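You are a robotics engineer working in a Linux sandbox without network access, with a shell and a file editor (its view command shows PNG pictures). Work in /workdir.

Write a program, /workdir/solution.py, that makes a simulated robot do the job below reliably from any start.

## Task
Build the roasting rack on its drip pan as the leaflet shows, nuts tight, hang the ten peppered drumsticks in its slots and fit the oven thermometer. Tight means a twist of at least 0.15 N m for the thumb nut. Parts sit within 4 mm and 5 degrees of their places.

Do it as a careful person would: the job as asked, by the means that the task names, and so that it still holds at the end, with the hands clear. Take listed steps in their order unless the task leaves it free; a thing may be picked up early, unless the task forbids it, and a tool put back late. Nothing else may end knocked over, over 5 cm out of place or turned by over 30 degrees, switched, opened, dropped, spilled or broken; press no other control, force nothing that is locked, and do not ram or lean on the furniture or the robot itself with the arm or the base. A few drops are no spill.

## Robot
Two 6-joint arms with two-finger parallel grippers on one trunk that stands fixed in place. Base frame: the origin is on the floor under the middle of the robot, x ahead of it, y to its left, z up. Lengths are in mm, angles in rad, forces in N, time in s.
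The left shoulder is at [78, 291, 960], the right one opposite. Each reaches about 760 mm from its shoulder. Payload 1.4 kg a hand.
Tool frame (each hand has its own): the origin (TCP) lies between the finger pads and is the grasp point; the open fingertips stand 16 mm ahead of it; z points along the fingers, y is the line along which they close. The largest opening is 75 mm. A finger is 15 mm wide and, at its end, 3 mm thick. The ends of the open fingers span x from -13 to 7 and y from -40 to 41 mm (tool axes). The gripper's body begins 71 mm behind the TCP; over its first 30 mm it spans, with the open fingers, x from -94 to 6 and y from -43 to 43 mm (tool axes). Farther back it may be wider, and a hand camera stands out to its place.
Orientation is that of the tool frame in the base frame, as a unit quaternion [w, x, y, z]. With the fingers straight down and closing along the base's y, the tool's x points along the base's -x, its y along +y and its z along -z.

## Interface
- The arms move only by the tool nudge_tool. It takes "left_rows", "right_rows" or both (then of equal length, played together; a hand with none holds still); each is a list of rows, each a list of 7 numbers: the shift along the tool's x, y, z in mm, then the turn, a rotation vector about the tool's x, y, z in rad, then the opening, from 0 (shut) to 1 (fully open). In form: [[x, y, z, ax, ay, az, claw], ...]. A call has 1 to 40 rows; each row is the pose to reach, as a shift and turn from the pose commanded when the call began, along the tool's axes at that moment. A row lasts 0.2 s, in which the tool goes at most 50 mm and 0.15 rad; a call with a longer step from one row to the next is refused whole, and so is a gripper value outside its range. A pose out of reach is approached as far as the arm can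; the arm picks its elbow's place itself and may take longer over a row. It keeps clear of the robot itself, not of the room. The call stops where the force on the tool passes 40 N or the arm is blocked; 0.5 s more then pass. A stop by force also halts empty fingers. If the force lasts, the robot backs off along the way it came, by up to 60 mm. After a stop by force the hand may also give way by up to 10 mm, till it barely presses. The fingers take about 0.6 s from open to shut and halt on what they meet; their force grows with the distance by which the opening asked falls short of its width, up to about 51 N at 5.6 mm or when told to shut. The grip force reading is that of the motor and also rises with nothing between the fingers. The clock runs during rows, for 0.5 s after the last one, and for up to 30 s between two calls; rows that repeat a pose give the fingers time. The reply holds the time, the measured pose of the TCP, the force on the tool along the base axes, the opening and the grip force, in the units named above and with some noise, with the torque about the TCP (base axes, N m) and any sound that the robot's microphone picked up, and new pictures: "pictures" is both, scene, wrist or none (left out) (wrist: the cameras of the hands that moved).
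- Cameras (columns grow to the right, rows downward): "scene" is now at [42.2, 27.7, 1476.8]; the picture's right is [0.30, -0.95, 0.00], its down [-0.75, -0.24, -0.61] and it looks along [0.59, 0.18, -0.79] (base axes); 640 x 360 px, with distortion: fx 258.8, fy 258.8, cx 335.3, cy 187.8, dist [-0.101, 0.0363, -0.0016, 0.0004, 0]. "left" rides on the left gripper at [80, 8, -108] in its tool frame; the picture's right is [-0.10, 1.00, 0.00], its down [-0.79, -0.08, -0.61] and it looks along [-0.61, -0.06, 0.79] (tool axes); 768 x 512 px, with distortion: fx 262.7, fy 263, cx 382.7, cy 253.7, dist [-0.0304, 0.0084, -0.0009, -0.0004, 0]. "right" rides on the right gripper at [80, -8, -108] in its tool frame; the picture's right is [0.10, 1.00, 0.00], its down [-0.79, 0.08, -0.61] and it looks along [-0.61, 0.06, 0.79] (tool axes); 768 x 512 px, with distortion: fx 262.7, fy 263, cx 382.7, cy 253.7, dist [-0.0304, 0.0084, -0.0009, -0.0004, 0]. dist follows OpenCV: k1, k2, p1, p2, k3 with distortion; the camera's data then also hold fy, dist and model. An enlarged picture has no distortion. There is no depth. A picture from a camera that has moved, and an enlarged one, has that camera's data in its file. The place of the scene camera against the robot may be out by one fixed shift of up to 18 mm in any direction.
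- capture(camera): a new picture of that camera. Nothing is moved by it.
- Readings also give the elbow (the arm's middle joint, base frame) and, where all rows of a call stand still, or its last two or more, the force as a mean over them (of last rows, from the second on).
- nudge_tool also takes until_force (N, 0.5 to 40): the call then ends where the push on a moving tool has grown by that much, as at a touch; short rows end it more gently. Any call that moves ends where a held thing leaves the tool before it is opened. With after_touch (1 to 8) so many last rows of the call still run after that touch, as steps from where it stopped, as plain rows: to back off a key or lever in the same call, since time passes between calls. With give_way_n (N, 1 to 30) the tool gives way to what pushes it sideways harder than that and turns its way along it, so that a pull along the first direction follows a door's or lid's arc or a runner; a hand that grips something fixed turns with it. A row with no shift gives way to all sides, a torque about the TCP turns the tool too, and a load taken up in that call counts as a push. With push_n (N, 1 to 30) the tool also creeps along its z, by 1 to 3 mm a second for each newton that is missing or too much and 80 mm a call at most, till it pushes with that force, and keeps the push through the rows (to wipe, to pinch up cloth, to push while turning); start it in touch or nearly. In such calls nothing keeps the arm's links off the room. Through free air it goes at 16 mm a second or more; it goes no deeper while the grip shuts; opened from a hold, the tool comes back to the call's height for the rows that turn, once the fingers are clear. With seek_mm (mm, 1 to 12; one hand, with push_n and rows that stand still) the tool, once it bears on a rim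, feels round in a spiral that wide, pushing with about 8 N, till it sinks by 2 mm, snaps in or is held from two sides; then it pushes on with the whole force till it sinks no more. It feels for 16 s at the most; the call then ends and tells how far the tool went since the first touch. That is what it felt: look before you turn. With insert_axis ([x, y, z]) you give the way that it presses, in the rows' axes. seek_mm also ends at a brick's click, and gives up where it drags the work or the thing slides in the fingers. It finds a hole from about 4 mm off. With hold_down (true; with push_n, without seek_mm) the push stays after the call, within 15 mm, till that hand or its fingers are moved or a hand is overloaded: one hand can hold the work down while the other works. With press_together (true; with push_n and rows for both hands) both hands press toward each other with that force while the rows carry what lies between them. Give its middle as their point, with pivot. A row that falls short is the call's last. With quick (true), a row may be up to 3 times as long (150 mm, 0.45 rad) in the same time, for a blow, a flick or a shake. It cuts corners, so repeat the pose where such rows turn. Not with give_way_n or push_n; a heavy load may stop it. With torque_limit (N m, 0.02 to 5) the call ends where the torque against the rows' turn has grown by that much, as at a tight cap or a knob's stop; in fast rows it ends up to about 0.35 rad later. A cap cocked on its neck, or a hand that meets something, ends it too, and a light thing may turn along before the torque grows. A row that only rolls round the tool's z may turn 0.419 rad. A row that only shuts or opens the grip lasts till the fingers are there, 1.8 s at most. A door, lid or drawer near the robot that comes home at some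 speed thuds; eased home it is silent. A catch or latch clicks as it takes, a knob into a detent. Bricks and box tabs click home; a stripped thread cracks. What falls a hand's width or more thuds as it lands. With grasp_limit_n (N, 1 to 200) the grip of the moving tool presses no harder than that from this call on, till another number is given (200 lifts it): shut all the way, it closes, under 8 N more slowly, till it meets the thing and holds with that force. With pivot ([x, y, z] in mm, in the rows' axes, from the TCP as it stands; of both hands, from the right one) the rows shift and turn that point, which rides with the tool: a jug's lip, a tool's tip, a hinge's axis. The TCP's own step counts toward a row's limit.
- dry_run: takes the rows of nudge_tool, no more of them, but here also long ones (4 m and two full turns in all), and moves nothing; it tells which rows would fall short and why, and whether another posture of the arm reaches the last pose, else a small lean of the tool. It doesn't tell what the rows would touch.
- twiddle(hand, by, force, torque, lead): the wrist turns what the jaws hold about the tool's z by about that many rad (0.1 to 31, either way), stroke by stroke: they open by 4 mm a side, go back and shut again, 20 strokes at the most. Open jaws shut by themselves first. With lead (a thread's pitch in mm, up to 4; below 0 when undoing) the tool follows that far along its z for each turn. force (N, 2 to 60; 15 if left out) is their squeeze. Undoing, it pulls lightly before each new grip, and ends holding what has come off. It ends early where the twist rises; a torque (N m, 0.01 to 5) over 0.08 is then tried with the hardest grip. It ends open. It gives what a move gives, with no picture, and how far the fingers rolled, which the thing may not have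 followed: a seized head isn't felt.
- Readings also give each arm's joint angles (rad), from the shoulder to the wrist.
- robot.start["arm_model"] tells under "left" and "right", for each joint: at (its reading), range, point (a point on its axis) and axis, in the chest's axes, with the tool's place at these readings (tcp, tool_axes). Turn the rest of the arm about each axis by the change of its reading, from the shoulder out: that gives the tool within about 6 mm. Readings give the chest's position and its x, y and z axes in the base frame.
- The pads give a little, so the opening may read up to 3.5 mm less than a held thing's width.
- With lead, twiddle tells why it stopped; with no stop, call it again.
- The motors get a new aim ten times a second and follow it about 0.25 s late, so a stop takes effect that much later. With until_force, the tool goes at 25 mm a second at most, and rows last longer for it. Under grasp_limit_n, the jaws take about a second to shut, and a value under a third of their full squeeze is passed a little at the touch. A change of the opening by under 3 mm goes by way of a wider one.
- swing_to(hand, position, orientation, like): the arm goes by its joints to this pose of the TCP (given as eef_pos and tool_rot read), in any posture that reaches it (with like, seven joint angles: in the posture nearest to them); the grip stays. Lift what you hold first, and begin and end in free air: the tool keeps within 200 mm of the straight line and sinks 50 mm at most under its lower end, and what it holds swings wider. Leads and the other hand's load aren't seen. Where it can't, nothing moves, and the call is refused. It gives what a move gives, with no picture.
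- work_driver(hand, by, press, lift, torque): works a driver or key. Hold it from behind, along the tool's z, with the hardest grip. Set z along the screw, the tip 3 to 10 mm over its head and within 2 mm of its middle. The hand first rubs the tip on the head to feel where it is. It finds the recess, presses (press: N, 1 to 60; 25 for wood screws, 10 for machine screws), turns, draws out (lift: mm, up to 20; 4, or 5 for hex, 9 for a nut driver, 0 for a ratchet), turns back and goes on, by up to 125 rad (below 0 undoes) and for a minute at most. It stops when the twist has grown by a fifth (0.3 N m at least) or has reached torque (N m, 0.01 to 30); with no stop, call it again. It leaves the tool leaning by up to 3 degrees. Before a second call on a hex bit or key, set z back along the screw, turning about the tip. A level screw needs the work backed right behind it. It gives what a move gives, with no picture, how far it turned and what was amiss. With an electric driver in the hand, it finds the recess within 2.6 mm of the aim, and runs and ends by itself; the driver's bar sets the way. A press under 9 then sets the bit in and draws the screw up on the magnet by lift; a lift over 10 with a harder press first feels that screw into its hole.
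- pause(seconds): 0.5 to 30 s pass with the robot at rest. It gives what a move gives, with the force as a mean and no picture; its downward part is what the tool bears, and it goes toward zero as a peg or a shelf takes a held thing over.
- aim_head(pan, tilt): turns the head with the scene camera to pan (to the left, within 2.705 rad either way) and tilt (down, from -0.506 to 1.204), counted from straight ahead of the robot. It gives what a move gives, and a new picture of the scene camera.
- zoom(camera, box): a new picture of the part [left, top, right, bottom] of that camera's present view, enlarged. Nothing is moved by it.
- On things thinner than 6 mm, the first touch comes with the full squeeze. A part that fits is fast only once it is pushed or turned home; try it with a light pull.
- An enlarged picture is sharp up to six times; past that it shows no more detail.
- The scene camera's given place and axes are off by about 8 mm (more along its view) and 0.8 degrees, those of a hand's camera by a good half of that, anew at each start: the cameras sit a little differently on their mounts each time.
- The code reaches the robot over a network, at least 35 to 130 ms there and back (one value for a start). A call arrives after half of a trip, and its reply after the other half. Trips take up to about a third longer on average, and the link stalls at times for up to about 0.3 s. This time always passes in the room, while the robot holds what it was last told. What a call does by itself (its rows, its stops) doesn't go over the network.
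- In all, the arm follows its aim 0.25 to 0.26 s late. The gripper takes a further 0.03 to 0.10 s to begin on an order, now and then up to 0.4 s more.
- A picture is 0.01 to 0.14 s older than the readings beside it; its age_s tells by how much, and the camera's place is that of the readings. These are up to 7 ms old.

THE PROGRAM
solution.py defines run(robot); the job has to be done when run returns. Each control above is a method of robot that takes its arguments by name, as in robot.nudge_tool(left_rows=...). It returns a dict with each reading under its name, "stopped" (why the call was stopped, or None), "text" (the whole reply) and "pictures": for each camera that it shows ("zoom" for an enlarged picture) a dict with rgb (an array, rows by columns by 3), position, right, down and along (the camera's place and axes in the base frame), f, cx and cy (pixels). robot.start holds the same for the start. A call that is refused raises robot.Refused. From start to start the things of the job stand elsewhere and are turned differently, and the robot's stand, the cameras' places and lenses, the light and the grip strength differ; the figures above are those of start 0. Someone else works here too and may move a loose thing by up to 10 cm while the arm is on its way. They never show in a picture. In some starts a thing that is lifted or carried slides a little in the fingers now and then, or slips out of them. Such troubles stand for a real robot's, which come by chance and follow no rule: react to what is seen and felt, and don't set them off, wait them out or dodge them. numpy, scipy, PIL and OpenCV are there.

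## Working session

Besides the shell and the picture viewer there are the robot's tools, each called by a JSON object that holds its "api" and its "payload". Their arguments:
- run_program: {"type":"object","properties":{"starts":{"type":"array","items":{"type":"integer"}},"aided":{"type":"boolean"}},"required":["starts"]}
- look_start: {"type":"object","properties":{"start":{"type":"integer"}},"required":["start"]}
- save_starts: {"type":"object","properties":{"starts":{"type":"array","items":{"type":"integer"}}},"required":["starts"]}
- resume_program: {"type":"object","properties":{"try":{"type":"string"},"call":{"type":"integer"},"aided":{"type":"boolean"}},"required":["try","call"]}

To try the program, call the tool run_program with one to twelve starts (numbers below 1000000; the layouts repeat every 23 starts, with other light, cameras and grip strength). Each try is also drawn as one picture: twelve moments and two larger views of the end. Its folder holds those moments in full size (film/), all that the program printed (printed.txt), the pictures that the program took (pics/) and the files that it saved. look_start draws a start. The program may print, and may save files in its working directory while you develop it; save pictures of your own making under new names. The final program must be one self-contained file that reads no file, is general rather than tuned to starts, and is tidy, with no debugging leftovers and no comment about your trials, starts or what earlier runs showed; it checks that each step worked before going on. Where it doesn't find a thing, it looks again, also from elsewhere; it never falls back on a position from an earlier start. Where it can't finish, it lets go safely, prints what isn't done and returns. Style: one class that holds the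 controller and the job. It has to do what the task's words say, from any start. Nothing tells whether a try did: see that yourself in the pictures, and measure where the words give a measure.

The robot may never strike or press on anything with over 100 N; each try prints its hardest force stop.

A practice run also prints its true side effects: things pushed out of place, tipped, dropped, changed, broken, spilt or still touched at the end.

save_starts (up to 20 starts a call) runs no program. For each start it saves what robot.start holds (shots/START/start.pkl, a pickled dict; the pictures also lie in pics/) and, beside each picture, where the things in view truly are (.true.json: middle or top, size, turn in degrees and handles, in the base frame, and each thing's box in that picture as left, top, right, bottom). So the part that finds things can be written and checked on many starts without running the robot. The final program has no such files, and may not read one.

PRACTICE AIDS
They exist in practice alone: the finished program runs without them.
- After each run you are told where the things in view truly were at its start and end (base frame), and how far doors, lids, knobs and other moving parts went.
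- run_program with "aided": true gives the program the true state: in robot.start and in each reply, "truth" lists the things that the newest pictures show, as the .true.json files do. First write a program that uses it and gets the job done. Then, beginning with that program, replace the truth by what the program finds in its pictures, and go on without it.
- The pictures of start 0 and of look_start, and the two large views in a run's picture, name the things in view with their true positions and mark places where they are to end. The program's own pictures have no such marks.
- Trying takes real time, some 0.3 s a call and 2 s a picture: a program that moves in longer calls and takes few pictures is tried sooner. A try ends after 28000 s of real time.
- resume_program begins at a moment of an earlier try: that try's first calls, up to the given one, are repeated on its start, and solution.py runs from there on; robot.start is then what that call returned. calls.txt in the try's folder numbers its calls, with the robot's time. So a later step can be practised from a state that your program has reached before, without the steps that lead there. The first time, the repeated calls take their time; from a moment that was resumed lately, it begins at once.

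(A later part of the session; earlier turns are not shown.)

View /tmp/a.png

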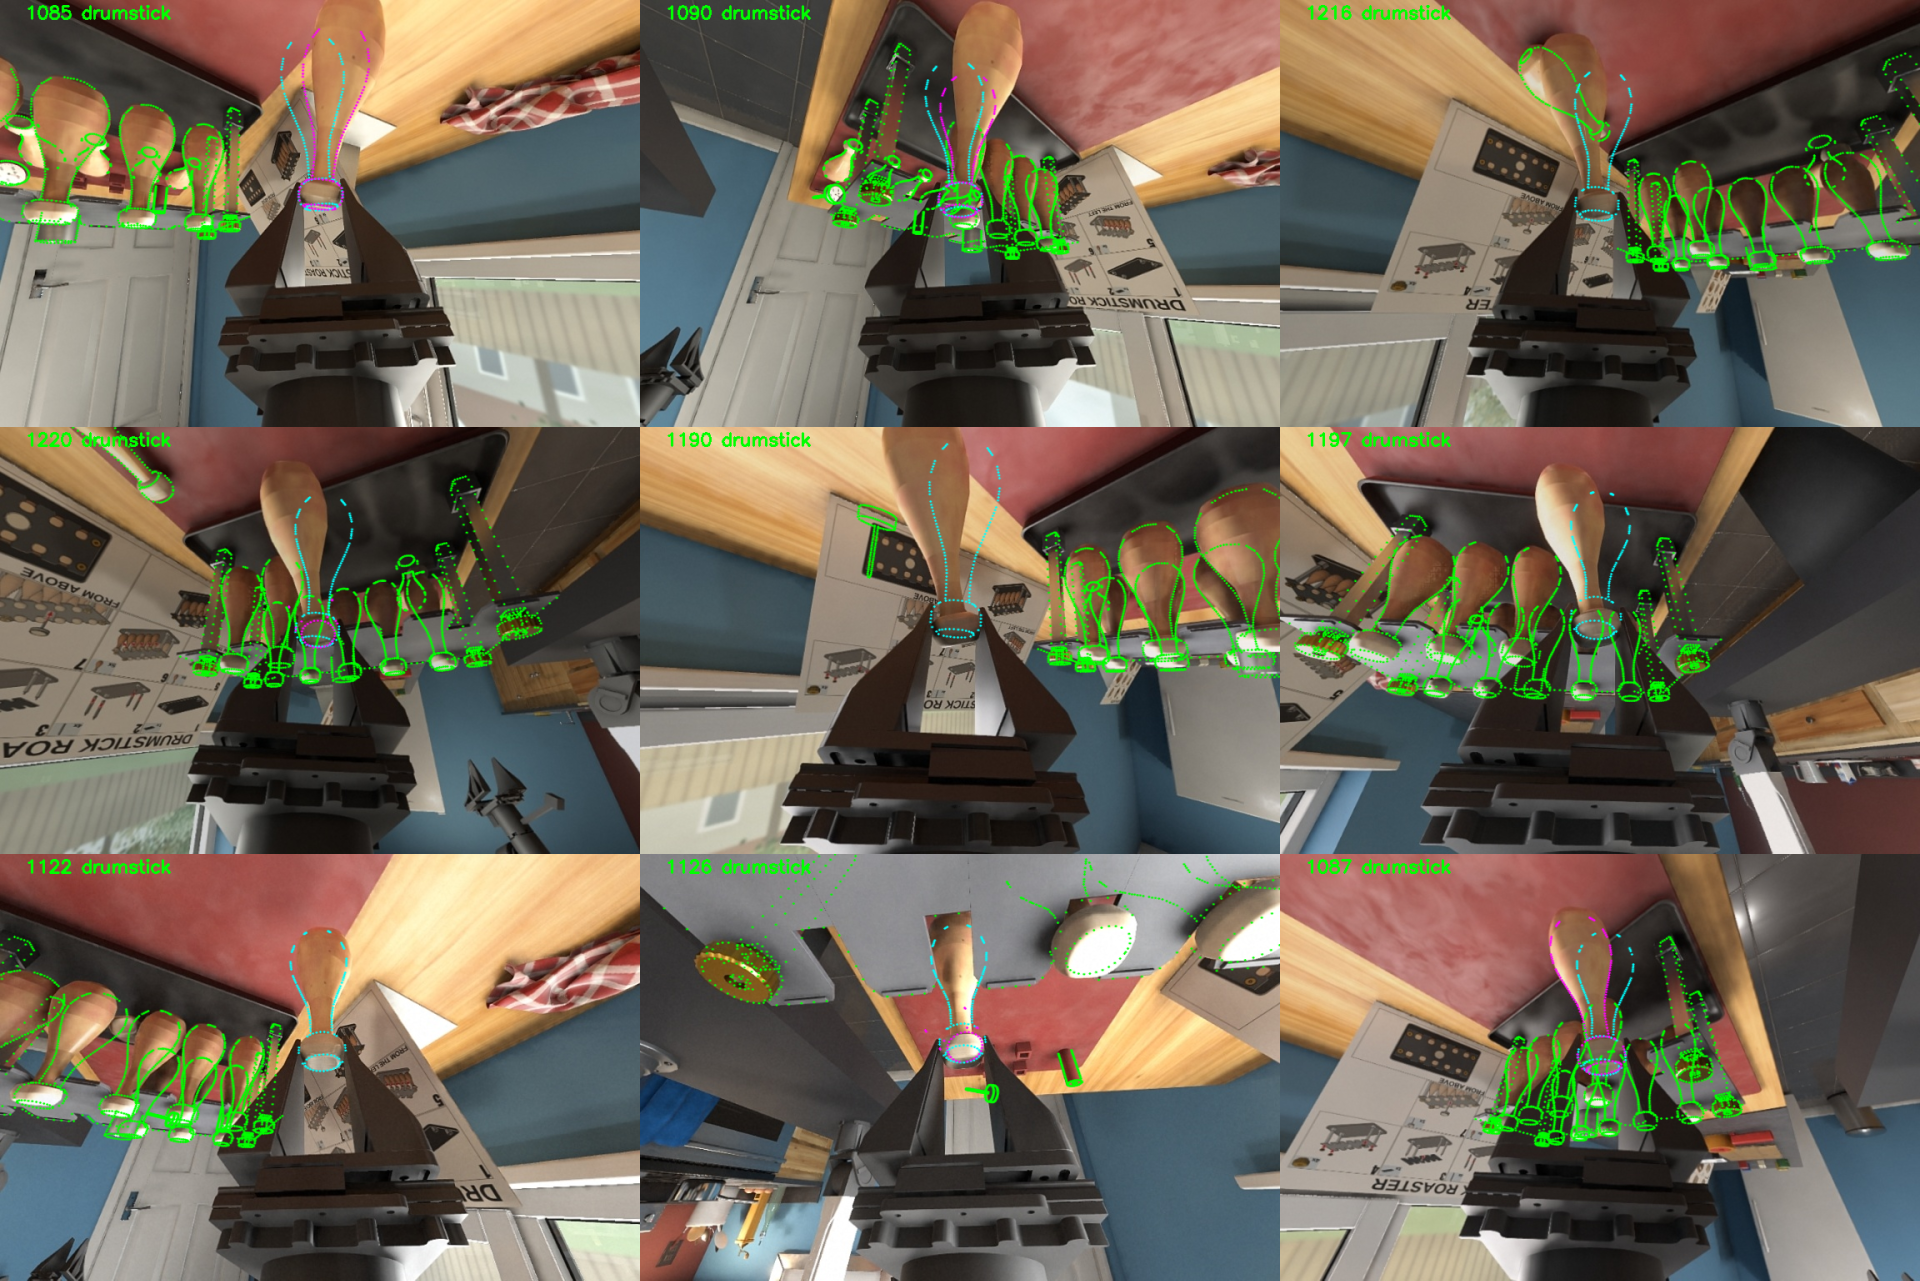

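```bash
cd /workdir/src; wc -l *.py; cat a_geo.py b_vis.py
```

```text
   285 a_geo.py
   196 b_vis.py
   422 c_parts.py
   291 d_arm.py
   246 e_look.py
   225 f_find.py
   406 g_handle.py
   131 h_job.py
     4 z_run.py
  2206 total
"""Builds the drumstick roaster: legs, plate, thumb nuts, drumsticks and thermometer.

All places are kept in the site frame, which goes with the drip pan: its origin lies on the floor
under the pan's middle, x runs along the pan away from the robot and z points up.
Lengths are in mm, angles in rad.
Every hand picture is matched to the edges of the kit, which keeps a model of each arm's errors
up to date; moves are planned through that model against boxes that stand for the things around.
"""
from contextlib import suppress
from types import SimpleNamespace as Record

import cv2
import numpy as np
from scipy.sparse.csgraph import dijkstra
from scipy.spatial.transform import Rotation

DEG = np.pi / 180
UP = np.array([0., 0., 1.])
HANDS = ("left", "right")

# The arm: six joints, mirrored so that both arms share one set of equations.
MIRROR = {"left": -1, "right": 1}
SHOULDER = {"left": np.array([60., 300., 960.]), "right": np.array([60., -300., 960.])}
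JOINT_AXES = (2, 1, 1, 1, 0, 2)
JOINT_OFFSETS = np.array([[0, 0, 0], [20, 0, 0], [0, 0, 264], [-60, 0, 245], [0, 0, 74], [0, 0, 0.]])
TOOL_OFFSET = np.array([44, 0, 166.3])
FOREARM, FOREARM_BEND = np.hypot(60, 245), np.arctan2(60, 245)
JOINT_LOW = np.array([-2.583, -1.535, FOREARM_BEND + 0.2, -1.535, -1.535, -2.059])
JOINT_HIGH = np.array([2.583, 2.059, 3.054, 1.535, 1.535, 2.059])
LINK_MASSES = ((1, 1.47, (0, 0, 132)), (2, 0.98, (-30, 0, 122)), (3, 0.47, (0, 0, 37)),
               (4, 0.4, (0, 0, 20)), (5, 0.5, (5, 0, 85)))
FULL_OPENING, JAW_ROOM, REGRASP_COST = 75.0, 16.0, 1.5
CAMERA_PLACE, CAMERA_AXIS = np.array([80., 0, -108]), np.array([-0.61, 0, 0.79])

# The arm's errors, as (usual value, spread). Per joint, in degrees: offset, sag per N m, slack
# that gravity takes up, slack behind the motor, and a part that changes from pose to pose.
# Then the shift of the shoulder, and the shift and turn of the camera on its mount.
ERROR_PRIOR = np.hstack([
    np.array([[0, -0.7, 0.7, 0.7, 0, 0], [1.0, 0.8, 0.8, 2.5, 1.5, 2.5]]) * DEG,
    np.array([[0, 0.07, -0.05, 0.5, 1, 0], [0, 0.02, 0.15, 0.3, 1.5, 0]]) * DEG,
    np.array([[0, 0, 0, 0.12, 0.15, 0.6], [0, 0, 0, 0.1, 0.25, 0.5]]) * DEG,
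    np.array([[-0.14, -0.07, -0.03, -0.03, -0.1, -0.07], [0.04, 0.04, 0.03, 0.03, 0.04, 0.04]]) * DEG,
    np.array([[0, 0, 0, 0, 0, 0], [0.07, 0.06, 0.08, 0.12, 0.15, 0.2]]) * DEG,
    [[0, 0, 0], [14, 12, 7]],
    [[0, 0, 0], [4, 4, 4]],
    np.array([[0, 0, 0], [0.5, 0.5, 0.5]]) * DEG])
PASSING, SHOULDER_SHIFT, MOUNT = slice(24, 30), slice(30, 33), slice(33, 39)

# Postures for measuring them: degrees aside from the pan, reach, height, and the lean, roll and tilt of the hand.
VIEWPOINTS = np.array([[0, 330, 1010, 5, 0, 0], [25, 380, 990, 12, 55, 0], [-5, 330, 990, 5, -50, 0],
                       [15, 470, 985, 40, 10, 0], [30, 330, 980, 0, 20, 25], [0, 400, 985, 20, -10, -20]])
HEAD = np.array([20., 0, 1480])

# The kit.
TABLE_TOP, MAT_TOP, PAN_FLOOR, PAN_RIM, SOCKET_TOP = 740.0, 749.8, 754.0, 768.8, 779.1
MAT_HALF, PAN_HALF, PLATE_HALF = (170, 440), (166.5, 92.5), (158, 70)
CORNERS = np.array([[143., 45], [143, -45], [-143, 45], [-143, -45]])
HOLES = np.c_[CORNERS, np.zeros(4)]
LEG_HALF, LEG_LENGTH, STUD_LENGTH = 6.0, 150.0, 16.0
PLATE_THICKNESS, BOSS_RADIUS, BOSS_HEIGHT = 3.0, 12.0, 27.0
PLATE_TOP = PAN_FLOOR + LEG_LENGTH + PLATE_THICKNESS
SLOTS, SLOT_SEAT = np.array([108., 54, 0, -54, -108]), 44.5
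KNUCKLE, STEM_LENGTH = 8.0, 68.0
THREAD_LENGTH, THREAD_PITCH, NUT_OPENING = 6.3, 1.0, 42.0
TABLE = (-210, -590), (350, 520)
MAT_COLOUR = np.array([1.61, 1, 0.96])

# Turning a nut: the squeeze that runs it down and slips once it is seated, the squeeze that tests it,
# and the twist, in N m over the arm's own friction, that it must resist then.
RUNNING_SQUEEZE, TESTING_SQUEEZE, TIGHT_TWIST = 18, 36, 0.22
# The squeeze under which a drumstick swings straight.
LOOSE_SQUEEZE = 1.5
# The ground is taken to lie a little lower than it does, so that fingertips may brush it.
BRUSH, ATTEMPTS = 3.5, 8


def frame(origin=(0, 0, 0), axes=np.eye(3)):
    """Pose matrices from origins and axes, of which either may be a stack."""
    origin, axes = np.asarray(origin, float), np.asarray(axes, float)
    pose = np.zeros(np.broadcast_shapes(origin.shape[:-1], axes.shape[:-2]) + (4, 4))
    pose[..., :3, :3], pose[..., :3, 3], pose[..., 3, 3] = axes, origin, 1
    return pose


def inverse(pose):
    return np.linalg.inv(pose)


def placed(pose, points):
    return np.asarray(points, float) @ np.swapaxes(pose[..., :3, :3], -1, -2) + pose[..., None, :3, 3]


def turn(vector):
    vector = np.array(vector, float)
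    return Rotation.from_rotvec(vector.reshape(-1, 3)).as_matrix().reshape(vector.shape + (3,))


def turn_of(axes):
    return Rotation.from_matrix(axes).as_rotvec()


def spin(axis, angle):
    """Turns about the x, y or z axis."""
    i, j = (axis + 1) % 3, (axis + 2) % 3
    axes = np.zeros(np.shape(angle) + (3, 3))
    axes[..., axis, axis] = 1
    axes[..., i, i] = axes[..., j, j] = np.cos(angle)
    axes[..., j, i], axes[..., i, j] = np.sin(angle), -np.sin(angle)
    return axes


def shifted(pose, shift):
    return frame(pose[..., :3, 3] + shift, pose[..., :3, :3])


def nudged(pose, change):
    """The pose shifted, and turned about its own origin, along the outer axes."""
    return frame(pose[:3, 3] + change[:3], turn(change[3:6]) @ pose[:3, :3])


def difference(goal, pose):
    return np.r_[goal[:3, 3] - pose[:3, 3], turn_of(goal[:3, :3] @ pose[:3, :3].T)]


def between(start, goal, count):
    change = difference(goal, start)
    return np.array([nudged(start, change * k / count) for k in range(1, count + 1)])


def pointing(heading, lean):
    """Tool axes with level jaws: the fingers point down, leant forward along the heading."""
    return spin(2, heading) @ spin(1, np.pi - np.asarray(lean))


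def heading_of(tool):
    return np.arctan2(-tool[0, 1], tool[1, 1])


def lean_of(tool):
    return np.arctan2(-tool[2, 0], -tool[2, 2])


def unit(vectors):
    return vectors / np.maximum(np.linalg.norm(vectors, axis=-1, keepdims=True), 1e-9)


def grid(*values):
    return [column.ravel() for column in np.meshgrid(*values, indexing="ij")]


def eased(count):
    """Shares of a way that is gone in about this many rows, with a gentle start and end."""
    return np.r_[0.4, np.arange(1, count) + 0.2, count, count + 0.4] / (count + 0.4)


def over_pan(points):
    return (np.abs(points[..., :2]) < np.add(PAN_HALF, 15)).all(-1)


def link_frames(joints):
    """The frames of the six links and the tool, from the shoulder."""
    frames, pose = [], np.eye(4)
    for k in range(6):
        pose = pose @ frame(JOINT_OFFSETS[k], spin(JOINT_AXES[k], joints[..., k]))
        frames.append(pose)
    return frames + [pose @ frame(TOOL_OFFSET)]


def joints_for(tool):
    """The joint angles for tool poses given from the shoulder; NaN where out of reach."""
    wrist = tool[..., :3, 3] - tool[..., :3, :3] @ TOOL_OFFSET
    swing = np.arctan2(wrist[..., 1], wrist[..., 0])
    axes = spin(2, -swing) @ tool[..., :3, :3]
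    pitch = (np.arctan2(axes[..., 0, 2], axes[..., 2, 2]) + np.pi / 4) % (2 * np.pi) - np.pi / 4
    out = np.hypot(wrist[..., 0], wrist[..., 1]) - 20 - 74 * np.sin(pitch)
    height = wrist[..., 2] - 74 * np.cos(pitch)
    cosine = (out ** 2 + height ** 2 - 264 ** 2 - FOREARM ** 2) / (2 * 264 * FOREARM)
    bend = np.arccos(np.where(np.abs(cosine) <= 1, cosine, np.nan))
    upper = np.arctan2(out, height) - np.arctan2(FOREARM * np.sin(bend), 264 + FOREARM * cosine)
    elbow = bend + FOREARM_BEND
    return np.stack([swing, upper, elbow, pitch - upper - elbow, -np.arcsin(np.clip(axes[..., 1, 2], -1, 1)),
                     np.arctan2(axes[..., 1, 0], axes[..., 1, 1])], -1)


def joint_margin(joints):
    """How far the joints are from their ends; near full stretch, 100 mm of reach to spare count as 1 rad."""
    spare = 0.645 * ((joints[..., 2] - FOREARM_BEND) ** 2 - 0.04)
    return np.nan_to_num(np.minimum(np.minimum(joints - JOINT_LOW, JOINT_HIGH - joints).min(-1), spare), nan=-1)


def gravity_torques(joints, load):
    frames = link_frames(joints)
    torques = np.zeros(joints.shape)
    for link, mass, centre in LINK_MASSES + ((6, load, (0, 0, 0)),):
        centre = placed(frames[link], [centre])[..., 0, :]
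        for k in range(min(link, 5) + 1):
            moment = np.cross(centre - frames[k][..., :3, 3], -9.81e-3 * mass * UP)
            torques[..., k] += (moment * frames[k][..., :3, JOINT_AXES[k]]).sum(-1)
    return torques


def friction_play(torques):
    """How far each joint trails its command while it moves."""
    return np.array([3, 4.5, 6, 8, 8, 7]) * 1e-3 + np.abs(torques) * np.array([0, 0.9, 0.9, 1.5, 0, 0]) * 1e-3


def load_lead(joints, load):
    """How far a load pulls each joint from its command."""
    return (gravity_torques(joints, 0) - gravity_torques(joints, load)) / np.array([150, 150, 130, 80, 40, 40])


def balls_along(start, end, radius, count):
    return np.c_[np.linspace(start, end, count), np.full(count, radius)]


def gripper_balls(hand, opening):
    """Balls (x, y, z, radius) that fill the hand, in the tool frame."""
    balls = []
    for z, thickness, back, count in ((14, 3.4, -5, 3), (8, 4, -10, 3), (2, 5, -16, 4), (-5, 7, -22, 4),
                                      (-13, 9, -29, 4), (-22, 13, -37, 4), (-33, 18, -50, 4), (-52, 32, -92, 4)):
        radius = thickness / 2
        for y in (-opening / 2 - radius, opening / 2 + radius):
            balls.append(balls_along((6 - radius, y, z), (back + radius, y, z), radius, count))
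    balls += [balls_along((-80, y, -84), (-8, y, -84), 17, 4) for y in (-30, 0, 30)]
    balls += [balls_along((-44, 0, -112), (-44, 0, -166), 32, 3), balls_along((-4, 0, -120), (64, 0, -120), 9, 6),
              [[85, -8 * MIRROR[hand], -116, 17]]]
    return np.vstack(balls)


ARM_BALLS = ((2, balls_along((-55, 0, 30), (-60, 0, 245), 42, 5)),
             (3, np.array([[0, 0, 37, 38], [-58, 0, 74, 40], [-20, 0, 74, 36]])))


def box(pose, half, radius=0.0):
    """An obstacle: a box of these half sizes, swollen by a radius."""
    extent = np.abs(pose[:3, :3]) @ half + radius
    return Record(into=inverse(pose), half=np.array(half, float), radius=radius, low=pose[:3, 3] - extent, high=pose[:3, 3] + extent)


def corners_of(low, high):
    return np.array(grid(*zip(low, high)), float).T


def block(low, high, pose=np.eye(4)):
    low, high = np.array(low, float), np.array(high, float)
    return box(pose @ frame((low + high) / 2), (high - low) / 2)


def robot_boxes(chest):
    """The trunk and the neck, from a pose midway between the shoulders."""
    return [box(chest @ frame((-60, 0, -260)), (150, 380, 270)), box(chest @ frame((-60, 0, 240)), (90, 60, 400))]


def pan_boxes():
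    x, y = PAN_HALF
    return ([block((-x, -y, TABLE_TOP), (x, y, PAN_FLOOR))]
            + [block((-x, side - 2, TABLE_TOP), (x, side + 2, PAN_RIM)) for side in (2 - y, y - 2)]
            + [block((end - 2, -y, TABLE_TOP), (end + 2, y, PAN_RIM)) for end in (2 - x, x - 2)])


def distances(points, boxes, most=75.0):
    """From each point, of a list or a stack of lists, to the nearest box."""
    nearest = np.full(points.shape[:-1], most)
    lists = points.reshape(-1, *points.shape[-2:])
    low, high = lists.min(0, initial=1e4) - most, lists.max(0, initial=-1e4) + most
    for each in boxes:
        near = ((high > each.low) & (low < each.high)).all(1)
        if near.any():
            excess = np.abs(points[..., near, :] @ each.into[:3, :3].T + each.into[:3, 3]) - each.half
            outside, deepest = np.maximum(excess, 0), np.maximum(np.maximum(excess[..., 0], excess[..., 1]), excess[..., 2])
            gap = np.sqrt(np.einsum("...i,...i", outside, outside)) + np.minimum(deepest, 0) - each.radius
            nearest[..., near] = np.minimum(nearest[..., near], gap)
    return nearest


def in_sight(eye, points, boxes):
    """Which points no box hides from the eye."""
    if not len(boxes):
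        return np.ones(len(points), bool)
    into, reach = np.array([each.into for each in boxes]), np.array([[each.half + each.radius] for each in boxes])
    start = placed(into, [eye])
    span = placed(into, points) - start + 1e-9
    first, second = (-reach - start) / span, (reach - start) / span
    enter, leave = np.minimum(first, second).max(2), np.maximum(first, second).min(2)
    return ~((enter < leave) & (leave > 0) & (enter < 1 - 4 / np.linalg.norm(span, axis=2))).any(0)

# Edges are arrays of rows (x, y, z, and the edge's direction there).

def line_edges(start, end, count):
    start, end = np.array(start, float), np.array(end, float)
    along = (np.arange(count)[:, None] + 0.5) / count
    return np.hstack([start + (end - start) * along, np.tile((end - start) / np.linalg.norm(end - start), (count, 1))])


def polygon_edges(corners, z, step):
    corners = np.c_[corners, np.full(len(corners), z)]
    return np.vstack([line_edges(a, b, max(1, round(np.linalg.norm(b - a) / step)))
                      for a, b in zip(corners, np.roll(corners, -1, 0))])


def arc_edges(centre, radius, angles):
    outward = np.c_[np.cos(angles), np.sin(angles), np.zeros(len(angles))]
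    return np.hstack([centre + radius * outward, np.cross(UP, outward)])


def ring_edges(centre, radius, count):
    return arc_edges(centre, radius, np.arange(count) * 2 * np.pi / count)


def rectangle_edges(centre, half, step, rounding=0):
    """The anticlockwise outline of a level rectangle."""
    edges = []
    for k in range(4):
        a, b = half if k % 2 == 0 else half[::-1]
        side = [line_edges((a, rounding - b, 0), (a, b - rounding, 0), max(2, round(2 * (b - rounding) / step)))]
        if rounding:
            side.append(arc_edges((a - rounding, b - rounding, 0), rounding, np.array([15, 45, 75]) * DEG))
        edges.append(edges_at(frame(centre, spin(2, k * np.pi / 2)), np.vstack(side)))
    return np.vstack(edges)


def edges_at(pose, edges):
    return np.concatenate([placed(pose, edges[:, :3]), edges[:, 3:] @ np.swapaxes(pose[..., :3, :3], -1, -2)], -1)


def faces(eye, edges):
    """For an anticlockwise level outline: where the wall under it faces the eye."""
    return ((eye - edges[:, :3]) * np.cross(edges[:, 3:], UP)).sum(1) > 0


def plate_outline(step):
    """The plate's top face, with its middle at the origin."""
    side = [(-158, -70)]
    for x in SLOTS[::-1]:
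        side += [(x - 13.5, -70), (x - 9, -62), (x - 9, -34), (x + 9, -34), (x + 9, -62), (x + 13.5, -70)]
    side = np.array(side + [(158, -70)])
    return polygon_edges(np.vstack([side, -side]), 0, step)


def camera_pose(picture):
    axes = np.array([picture["right"], picture["down"], picture["along"]], float).T
    return frame(picture["position"], Rotation.from_matrix(axes).as_matrix())


def make_view(picture, pose, gains=1.0):
    """An undistorted picture with its camera, and a soft copy with these gains on its colours."""
    image, focal = np.ascontiguousarray(picture["rgb"]), picture["f"]
    centre = np.array([picture["cx"], picture["cy"]]) - 0.5
    if picture.get("dist") is not None:
        ideal = np.array([[focal, 0, centre[0]], [0, focal, centre[1]], [0, 0, 1]])
        lens = ideal.copy()
        lens[1, 1] = picture.get("fy", focal)
        image = cv2.undistort(image, lens, np.array(picture["dist"], float), None, ideal)
    return Record(image=image, soft=cv2.GaussianBlur(image * np.float32(gains), (0, 0), 0.8), focal=focal, centre=centre,
                  pose=pose, scale=max(1, focal / 263) ** 0.7, mask=np.zeros(image.shape[:2], np.uint8))


def project(view, points):
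    local = (points - view.pose[:3, 3]) @ view.pose[:3, :3]
    return view.centre + view.focal * local[..., :2] / np.maximum(local[..., 2:], 1e-3)


def sample(image, pixels):
    flat = np.clip(pixels, -9, 9999).reshape(-1, 2).astype(np.float32)
    rows = np.resize(flat, (len(flat) // 1000 + 1, 1000, 2))
    values = cv2.remap(image, rows, None, cv2.INTER_LINEAR, borderMode=cv2.BORDER_REPLICATE)
    return values.reshape((-1,) + image.shape[2:])[:len(flat)].reshape(pixels.shape[:-1] + image.shape[2:])


def in_view(view, pixels, border=3):
    height, width = view.image.shape[:2]
    inside = ((pixels > border) & (pixels < np.array([width, height]) - 1 - border)).all(-1)
    return inside if view.mask is None else inside & (sample(view.mask, pixels) == 0)


def project_edges(view, edges):
    """The pixels of edges, and unit normals that point to their right as seen in the picture."""
    pixels = project(view, edges[..., :3])
    along = project(view, edges[..., :3] + 0.3 * edges[..., 3:]) - pixels
    return pixels, unit(along)[..., ::-1] * [-1, 1]


def thinned(view, edges):
    """The edges in view, without those that crowd together in the picture."""
    pixels = project(view, edges[:, :3])
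    first = np.unique(pixels // 5, axis=0, return_index=True)[1]
    return edges[first[in_view(Record(image=view.image, mask=None), pixels[first], -40)]]


def match_edges(view, edges, reach):
    """For each edge, the strongest step in colour within reach of it."""
    reach = np.ceil(reach * view.scale)
    pixels, normals = project_edges(view, edges)
    seen = in_view(view, pixels, reach + 2)
    offsets = np.arange(-reach - 1, reach + 1.01, 0.5)
    across = pixels[:, None] + offsets[:, None] * normals[:, None]
    profile = sum(sample(view.soft, across + k * normals[:, None, ::-1] * [1, -1]) for k in (-1.5, 0, 1.5)) / 3
    steps, offsets = np.linalg.norm(profile[:, 2:] - profile[:, :-2], axis=2), offsets[1:-1]
    best = np.clip(np.argmax(steps * np.exp(-0.5 * (offsets / reach) ** 2), 1), 1, len(offsets) - 2)
    before, peak, after = (steps[np.arange(len(best)), best + k] for k in (-1, 0, 1))
    offset = offsets[best] + 0.5 * np.clip(0.5 * (before - after) / np.minimum(before - 2 * peak + after, -1e-6), -1, 1)
    return pixels + normals * offset[:, None], normals, seen, seen & (peak > 4) & (np.abs(offset) < reach - 0.5)


def fit_edges(views, shape, spread, reaches=(6, 3, 2), start=None):
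    """Finds the parameters at which shape(parameters, view) lies on the edges in the views.

    The spread is that of the parameters about zero, as deviations or as a covariance."""
    spread = np.asarray(spread, float)
    covariance = spread if spread.ndim == 2 else np.diag(spread ** 2)
    prior, probes = np.linalg.inv(covariance), np.diag(np.sqrt(np.diag(covariance)) * 1e-3)
    values = np.zeros(len(prior)) if start is None else np.array(start, float)
    for reach in reaches:
        matches = [match_edges(view, shape(values, view), reach) for view in views]

        def misses(at):
            return np.concatenate([((project(view, shape(at, view)[:, :3]) - pixels) * normals).sum(1)[found] / view.scale
                                   for view, (pixels, normals, _, found) in zip(views, matches)])

        miss = misses(values)
        slopes = np.array([(misses(values + probe) - miss) / probe.sum() for probe in probes]).T
        step = np.zeros(len(values))
        for width in np.geomspace(reach / 2, max(0.3, reach / 6), 6):
            weights = 1 / (1 + ((miss + slopes @ step) / width) ** 2) / (0.1 + len(miss) / 200)
            information = slopes.T @ (slopes * weights[:, None])
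            step = -np.linalg.solve(information + prior, slopes.T @ (weights * miss) + prior @ values)
        values = values + step
    hits = int((np.abs(miss + slopes @ step) < 0.9).sum())
    return Record(values=values, covariance=np.linalg.inv(information + prior), hits=hits,
                  share=hits / max(1, sum(match[2].sum() for match in matches)))


def redness(view):
    """A picture that is light on the mat, and dark on wood, which is more yellow, and on grey."""
    return 500 * np.clip(cv2.GaussianBlur(np.log(view.soft + 10) @ np.float32([1, -2, 1]), (0, 0), 1), 0.1, 0.3)[..., None]


def finger_edges(opening):
    """The outline of both fingers as the hand's camera sees it, in the tool frame."""
    edges = np.vstack([line_edges((6.3, 2.3, 15), (7, 7.4, -14.4), 10)[:-1], line_edges((7, 7.4, -14.4), (8.2, 23.5, -54.7), 12)[1:-3],
                       line_edges((7, 0.25, 14.8), (-5.6, -0.3, 16.2), 4), line_edges((-5.6, -0.3, 16.2), (-41, 1.2, -25), 14)[1:],
                       [[6.1, 1.8, 15.4, 0, 1, 0]]]) + [0, opening / 2, 0, 0, 0, 0]
    return np.vstack([edges, edges * [1, -1, 1, 1, -1, 1]])


def edge_field(image, blur):
    """Where a picture has steps in colour, and their direction as a doubled angle."""
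    down, across = np.gradient(image, axis=(0, 1))
    strength = (down ** 2 + across ** 2).sum(2) + 64
    field = np.dstack([(across ** 2 - down ** 2).sum(2) / strength, 2 * (across * down).sum(2) / strength])
    return cv2.GaussianBlur(field, (0, 0), blur)


def edge_scores(view, field, edges):
    """For stacks of edges: how much of each stack lies along steps in colour."""
    scores = []
    for part in np.array_split(edges, len(edges) // 2000 + 1):
        pixels, normals = project_edges(view, part)
        doubled = np.stack([normals[..., 0] ** 2 - normals[..., 1] ** 2, 2 * normals[..., 0] * normals[..., 1]], -1)
        scores.append(((sample(field, pixels) * doubled).sum(-1) * in_view(view, pixels)).mean(-1))
    return np.concatenate(scores)


def level_search(view, image, edges, stages):
    """The shift and turn on the level that lay some edges best on the steps in an image.

    A stage is: a step in place, a step in angle, how many steps are tried each way in x, y and angle, and a blur."""
    best = np.eye(4)
    for shift, angle, counts, blur in stages:
        x, y, yaw = grid(*(np.arange(-count, count + 1) for count in counts))
        poses = best @ frame(shift * np.c_[x, y, 0 * x], spin(2, angle * yaw))
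        best = poses[np.argmax(edge_scores(view, edge_field(image, blur), edges_at(poses, edges)))]
    return best


def cover(mask, view, centres, radii):
    """Marks what these balls hide."""
    depths = (centres - view.pose[:3, 3]) @ view.pose[:3, 2]
    for pixel, radius in zip(project(view, centres[depths > 0]), (view.focal * radii / np.maximum(depths, 30))[depths > 0]):
        cv2.circle(mask, tuple(int(v) for v in np.clip(pixel, -5000, 5000)), int(radius), 255, -1)
    return mask
```

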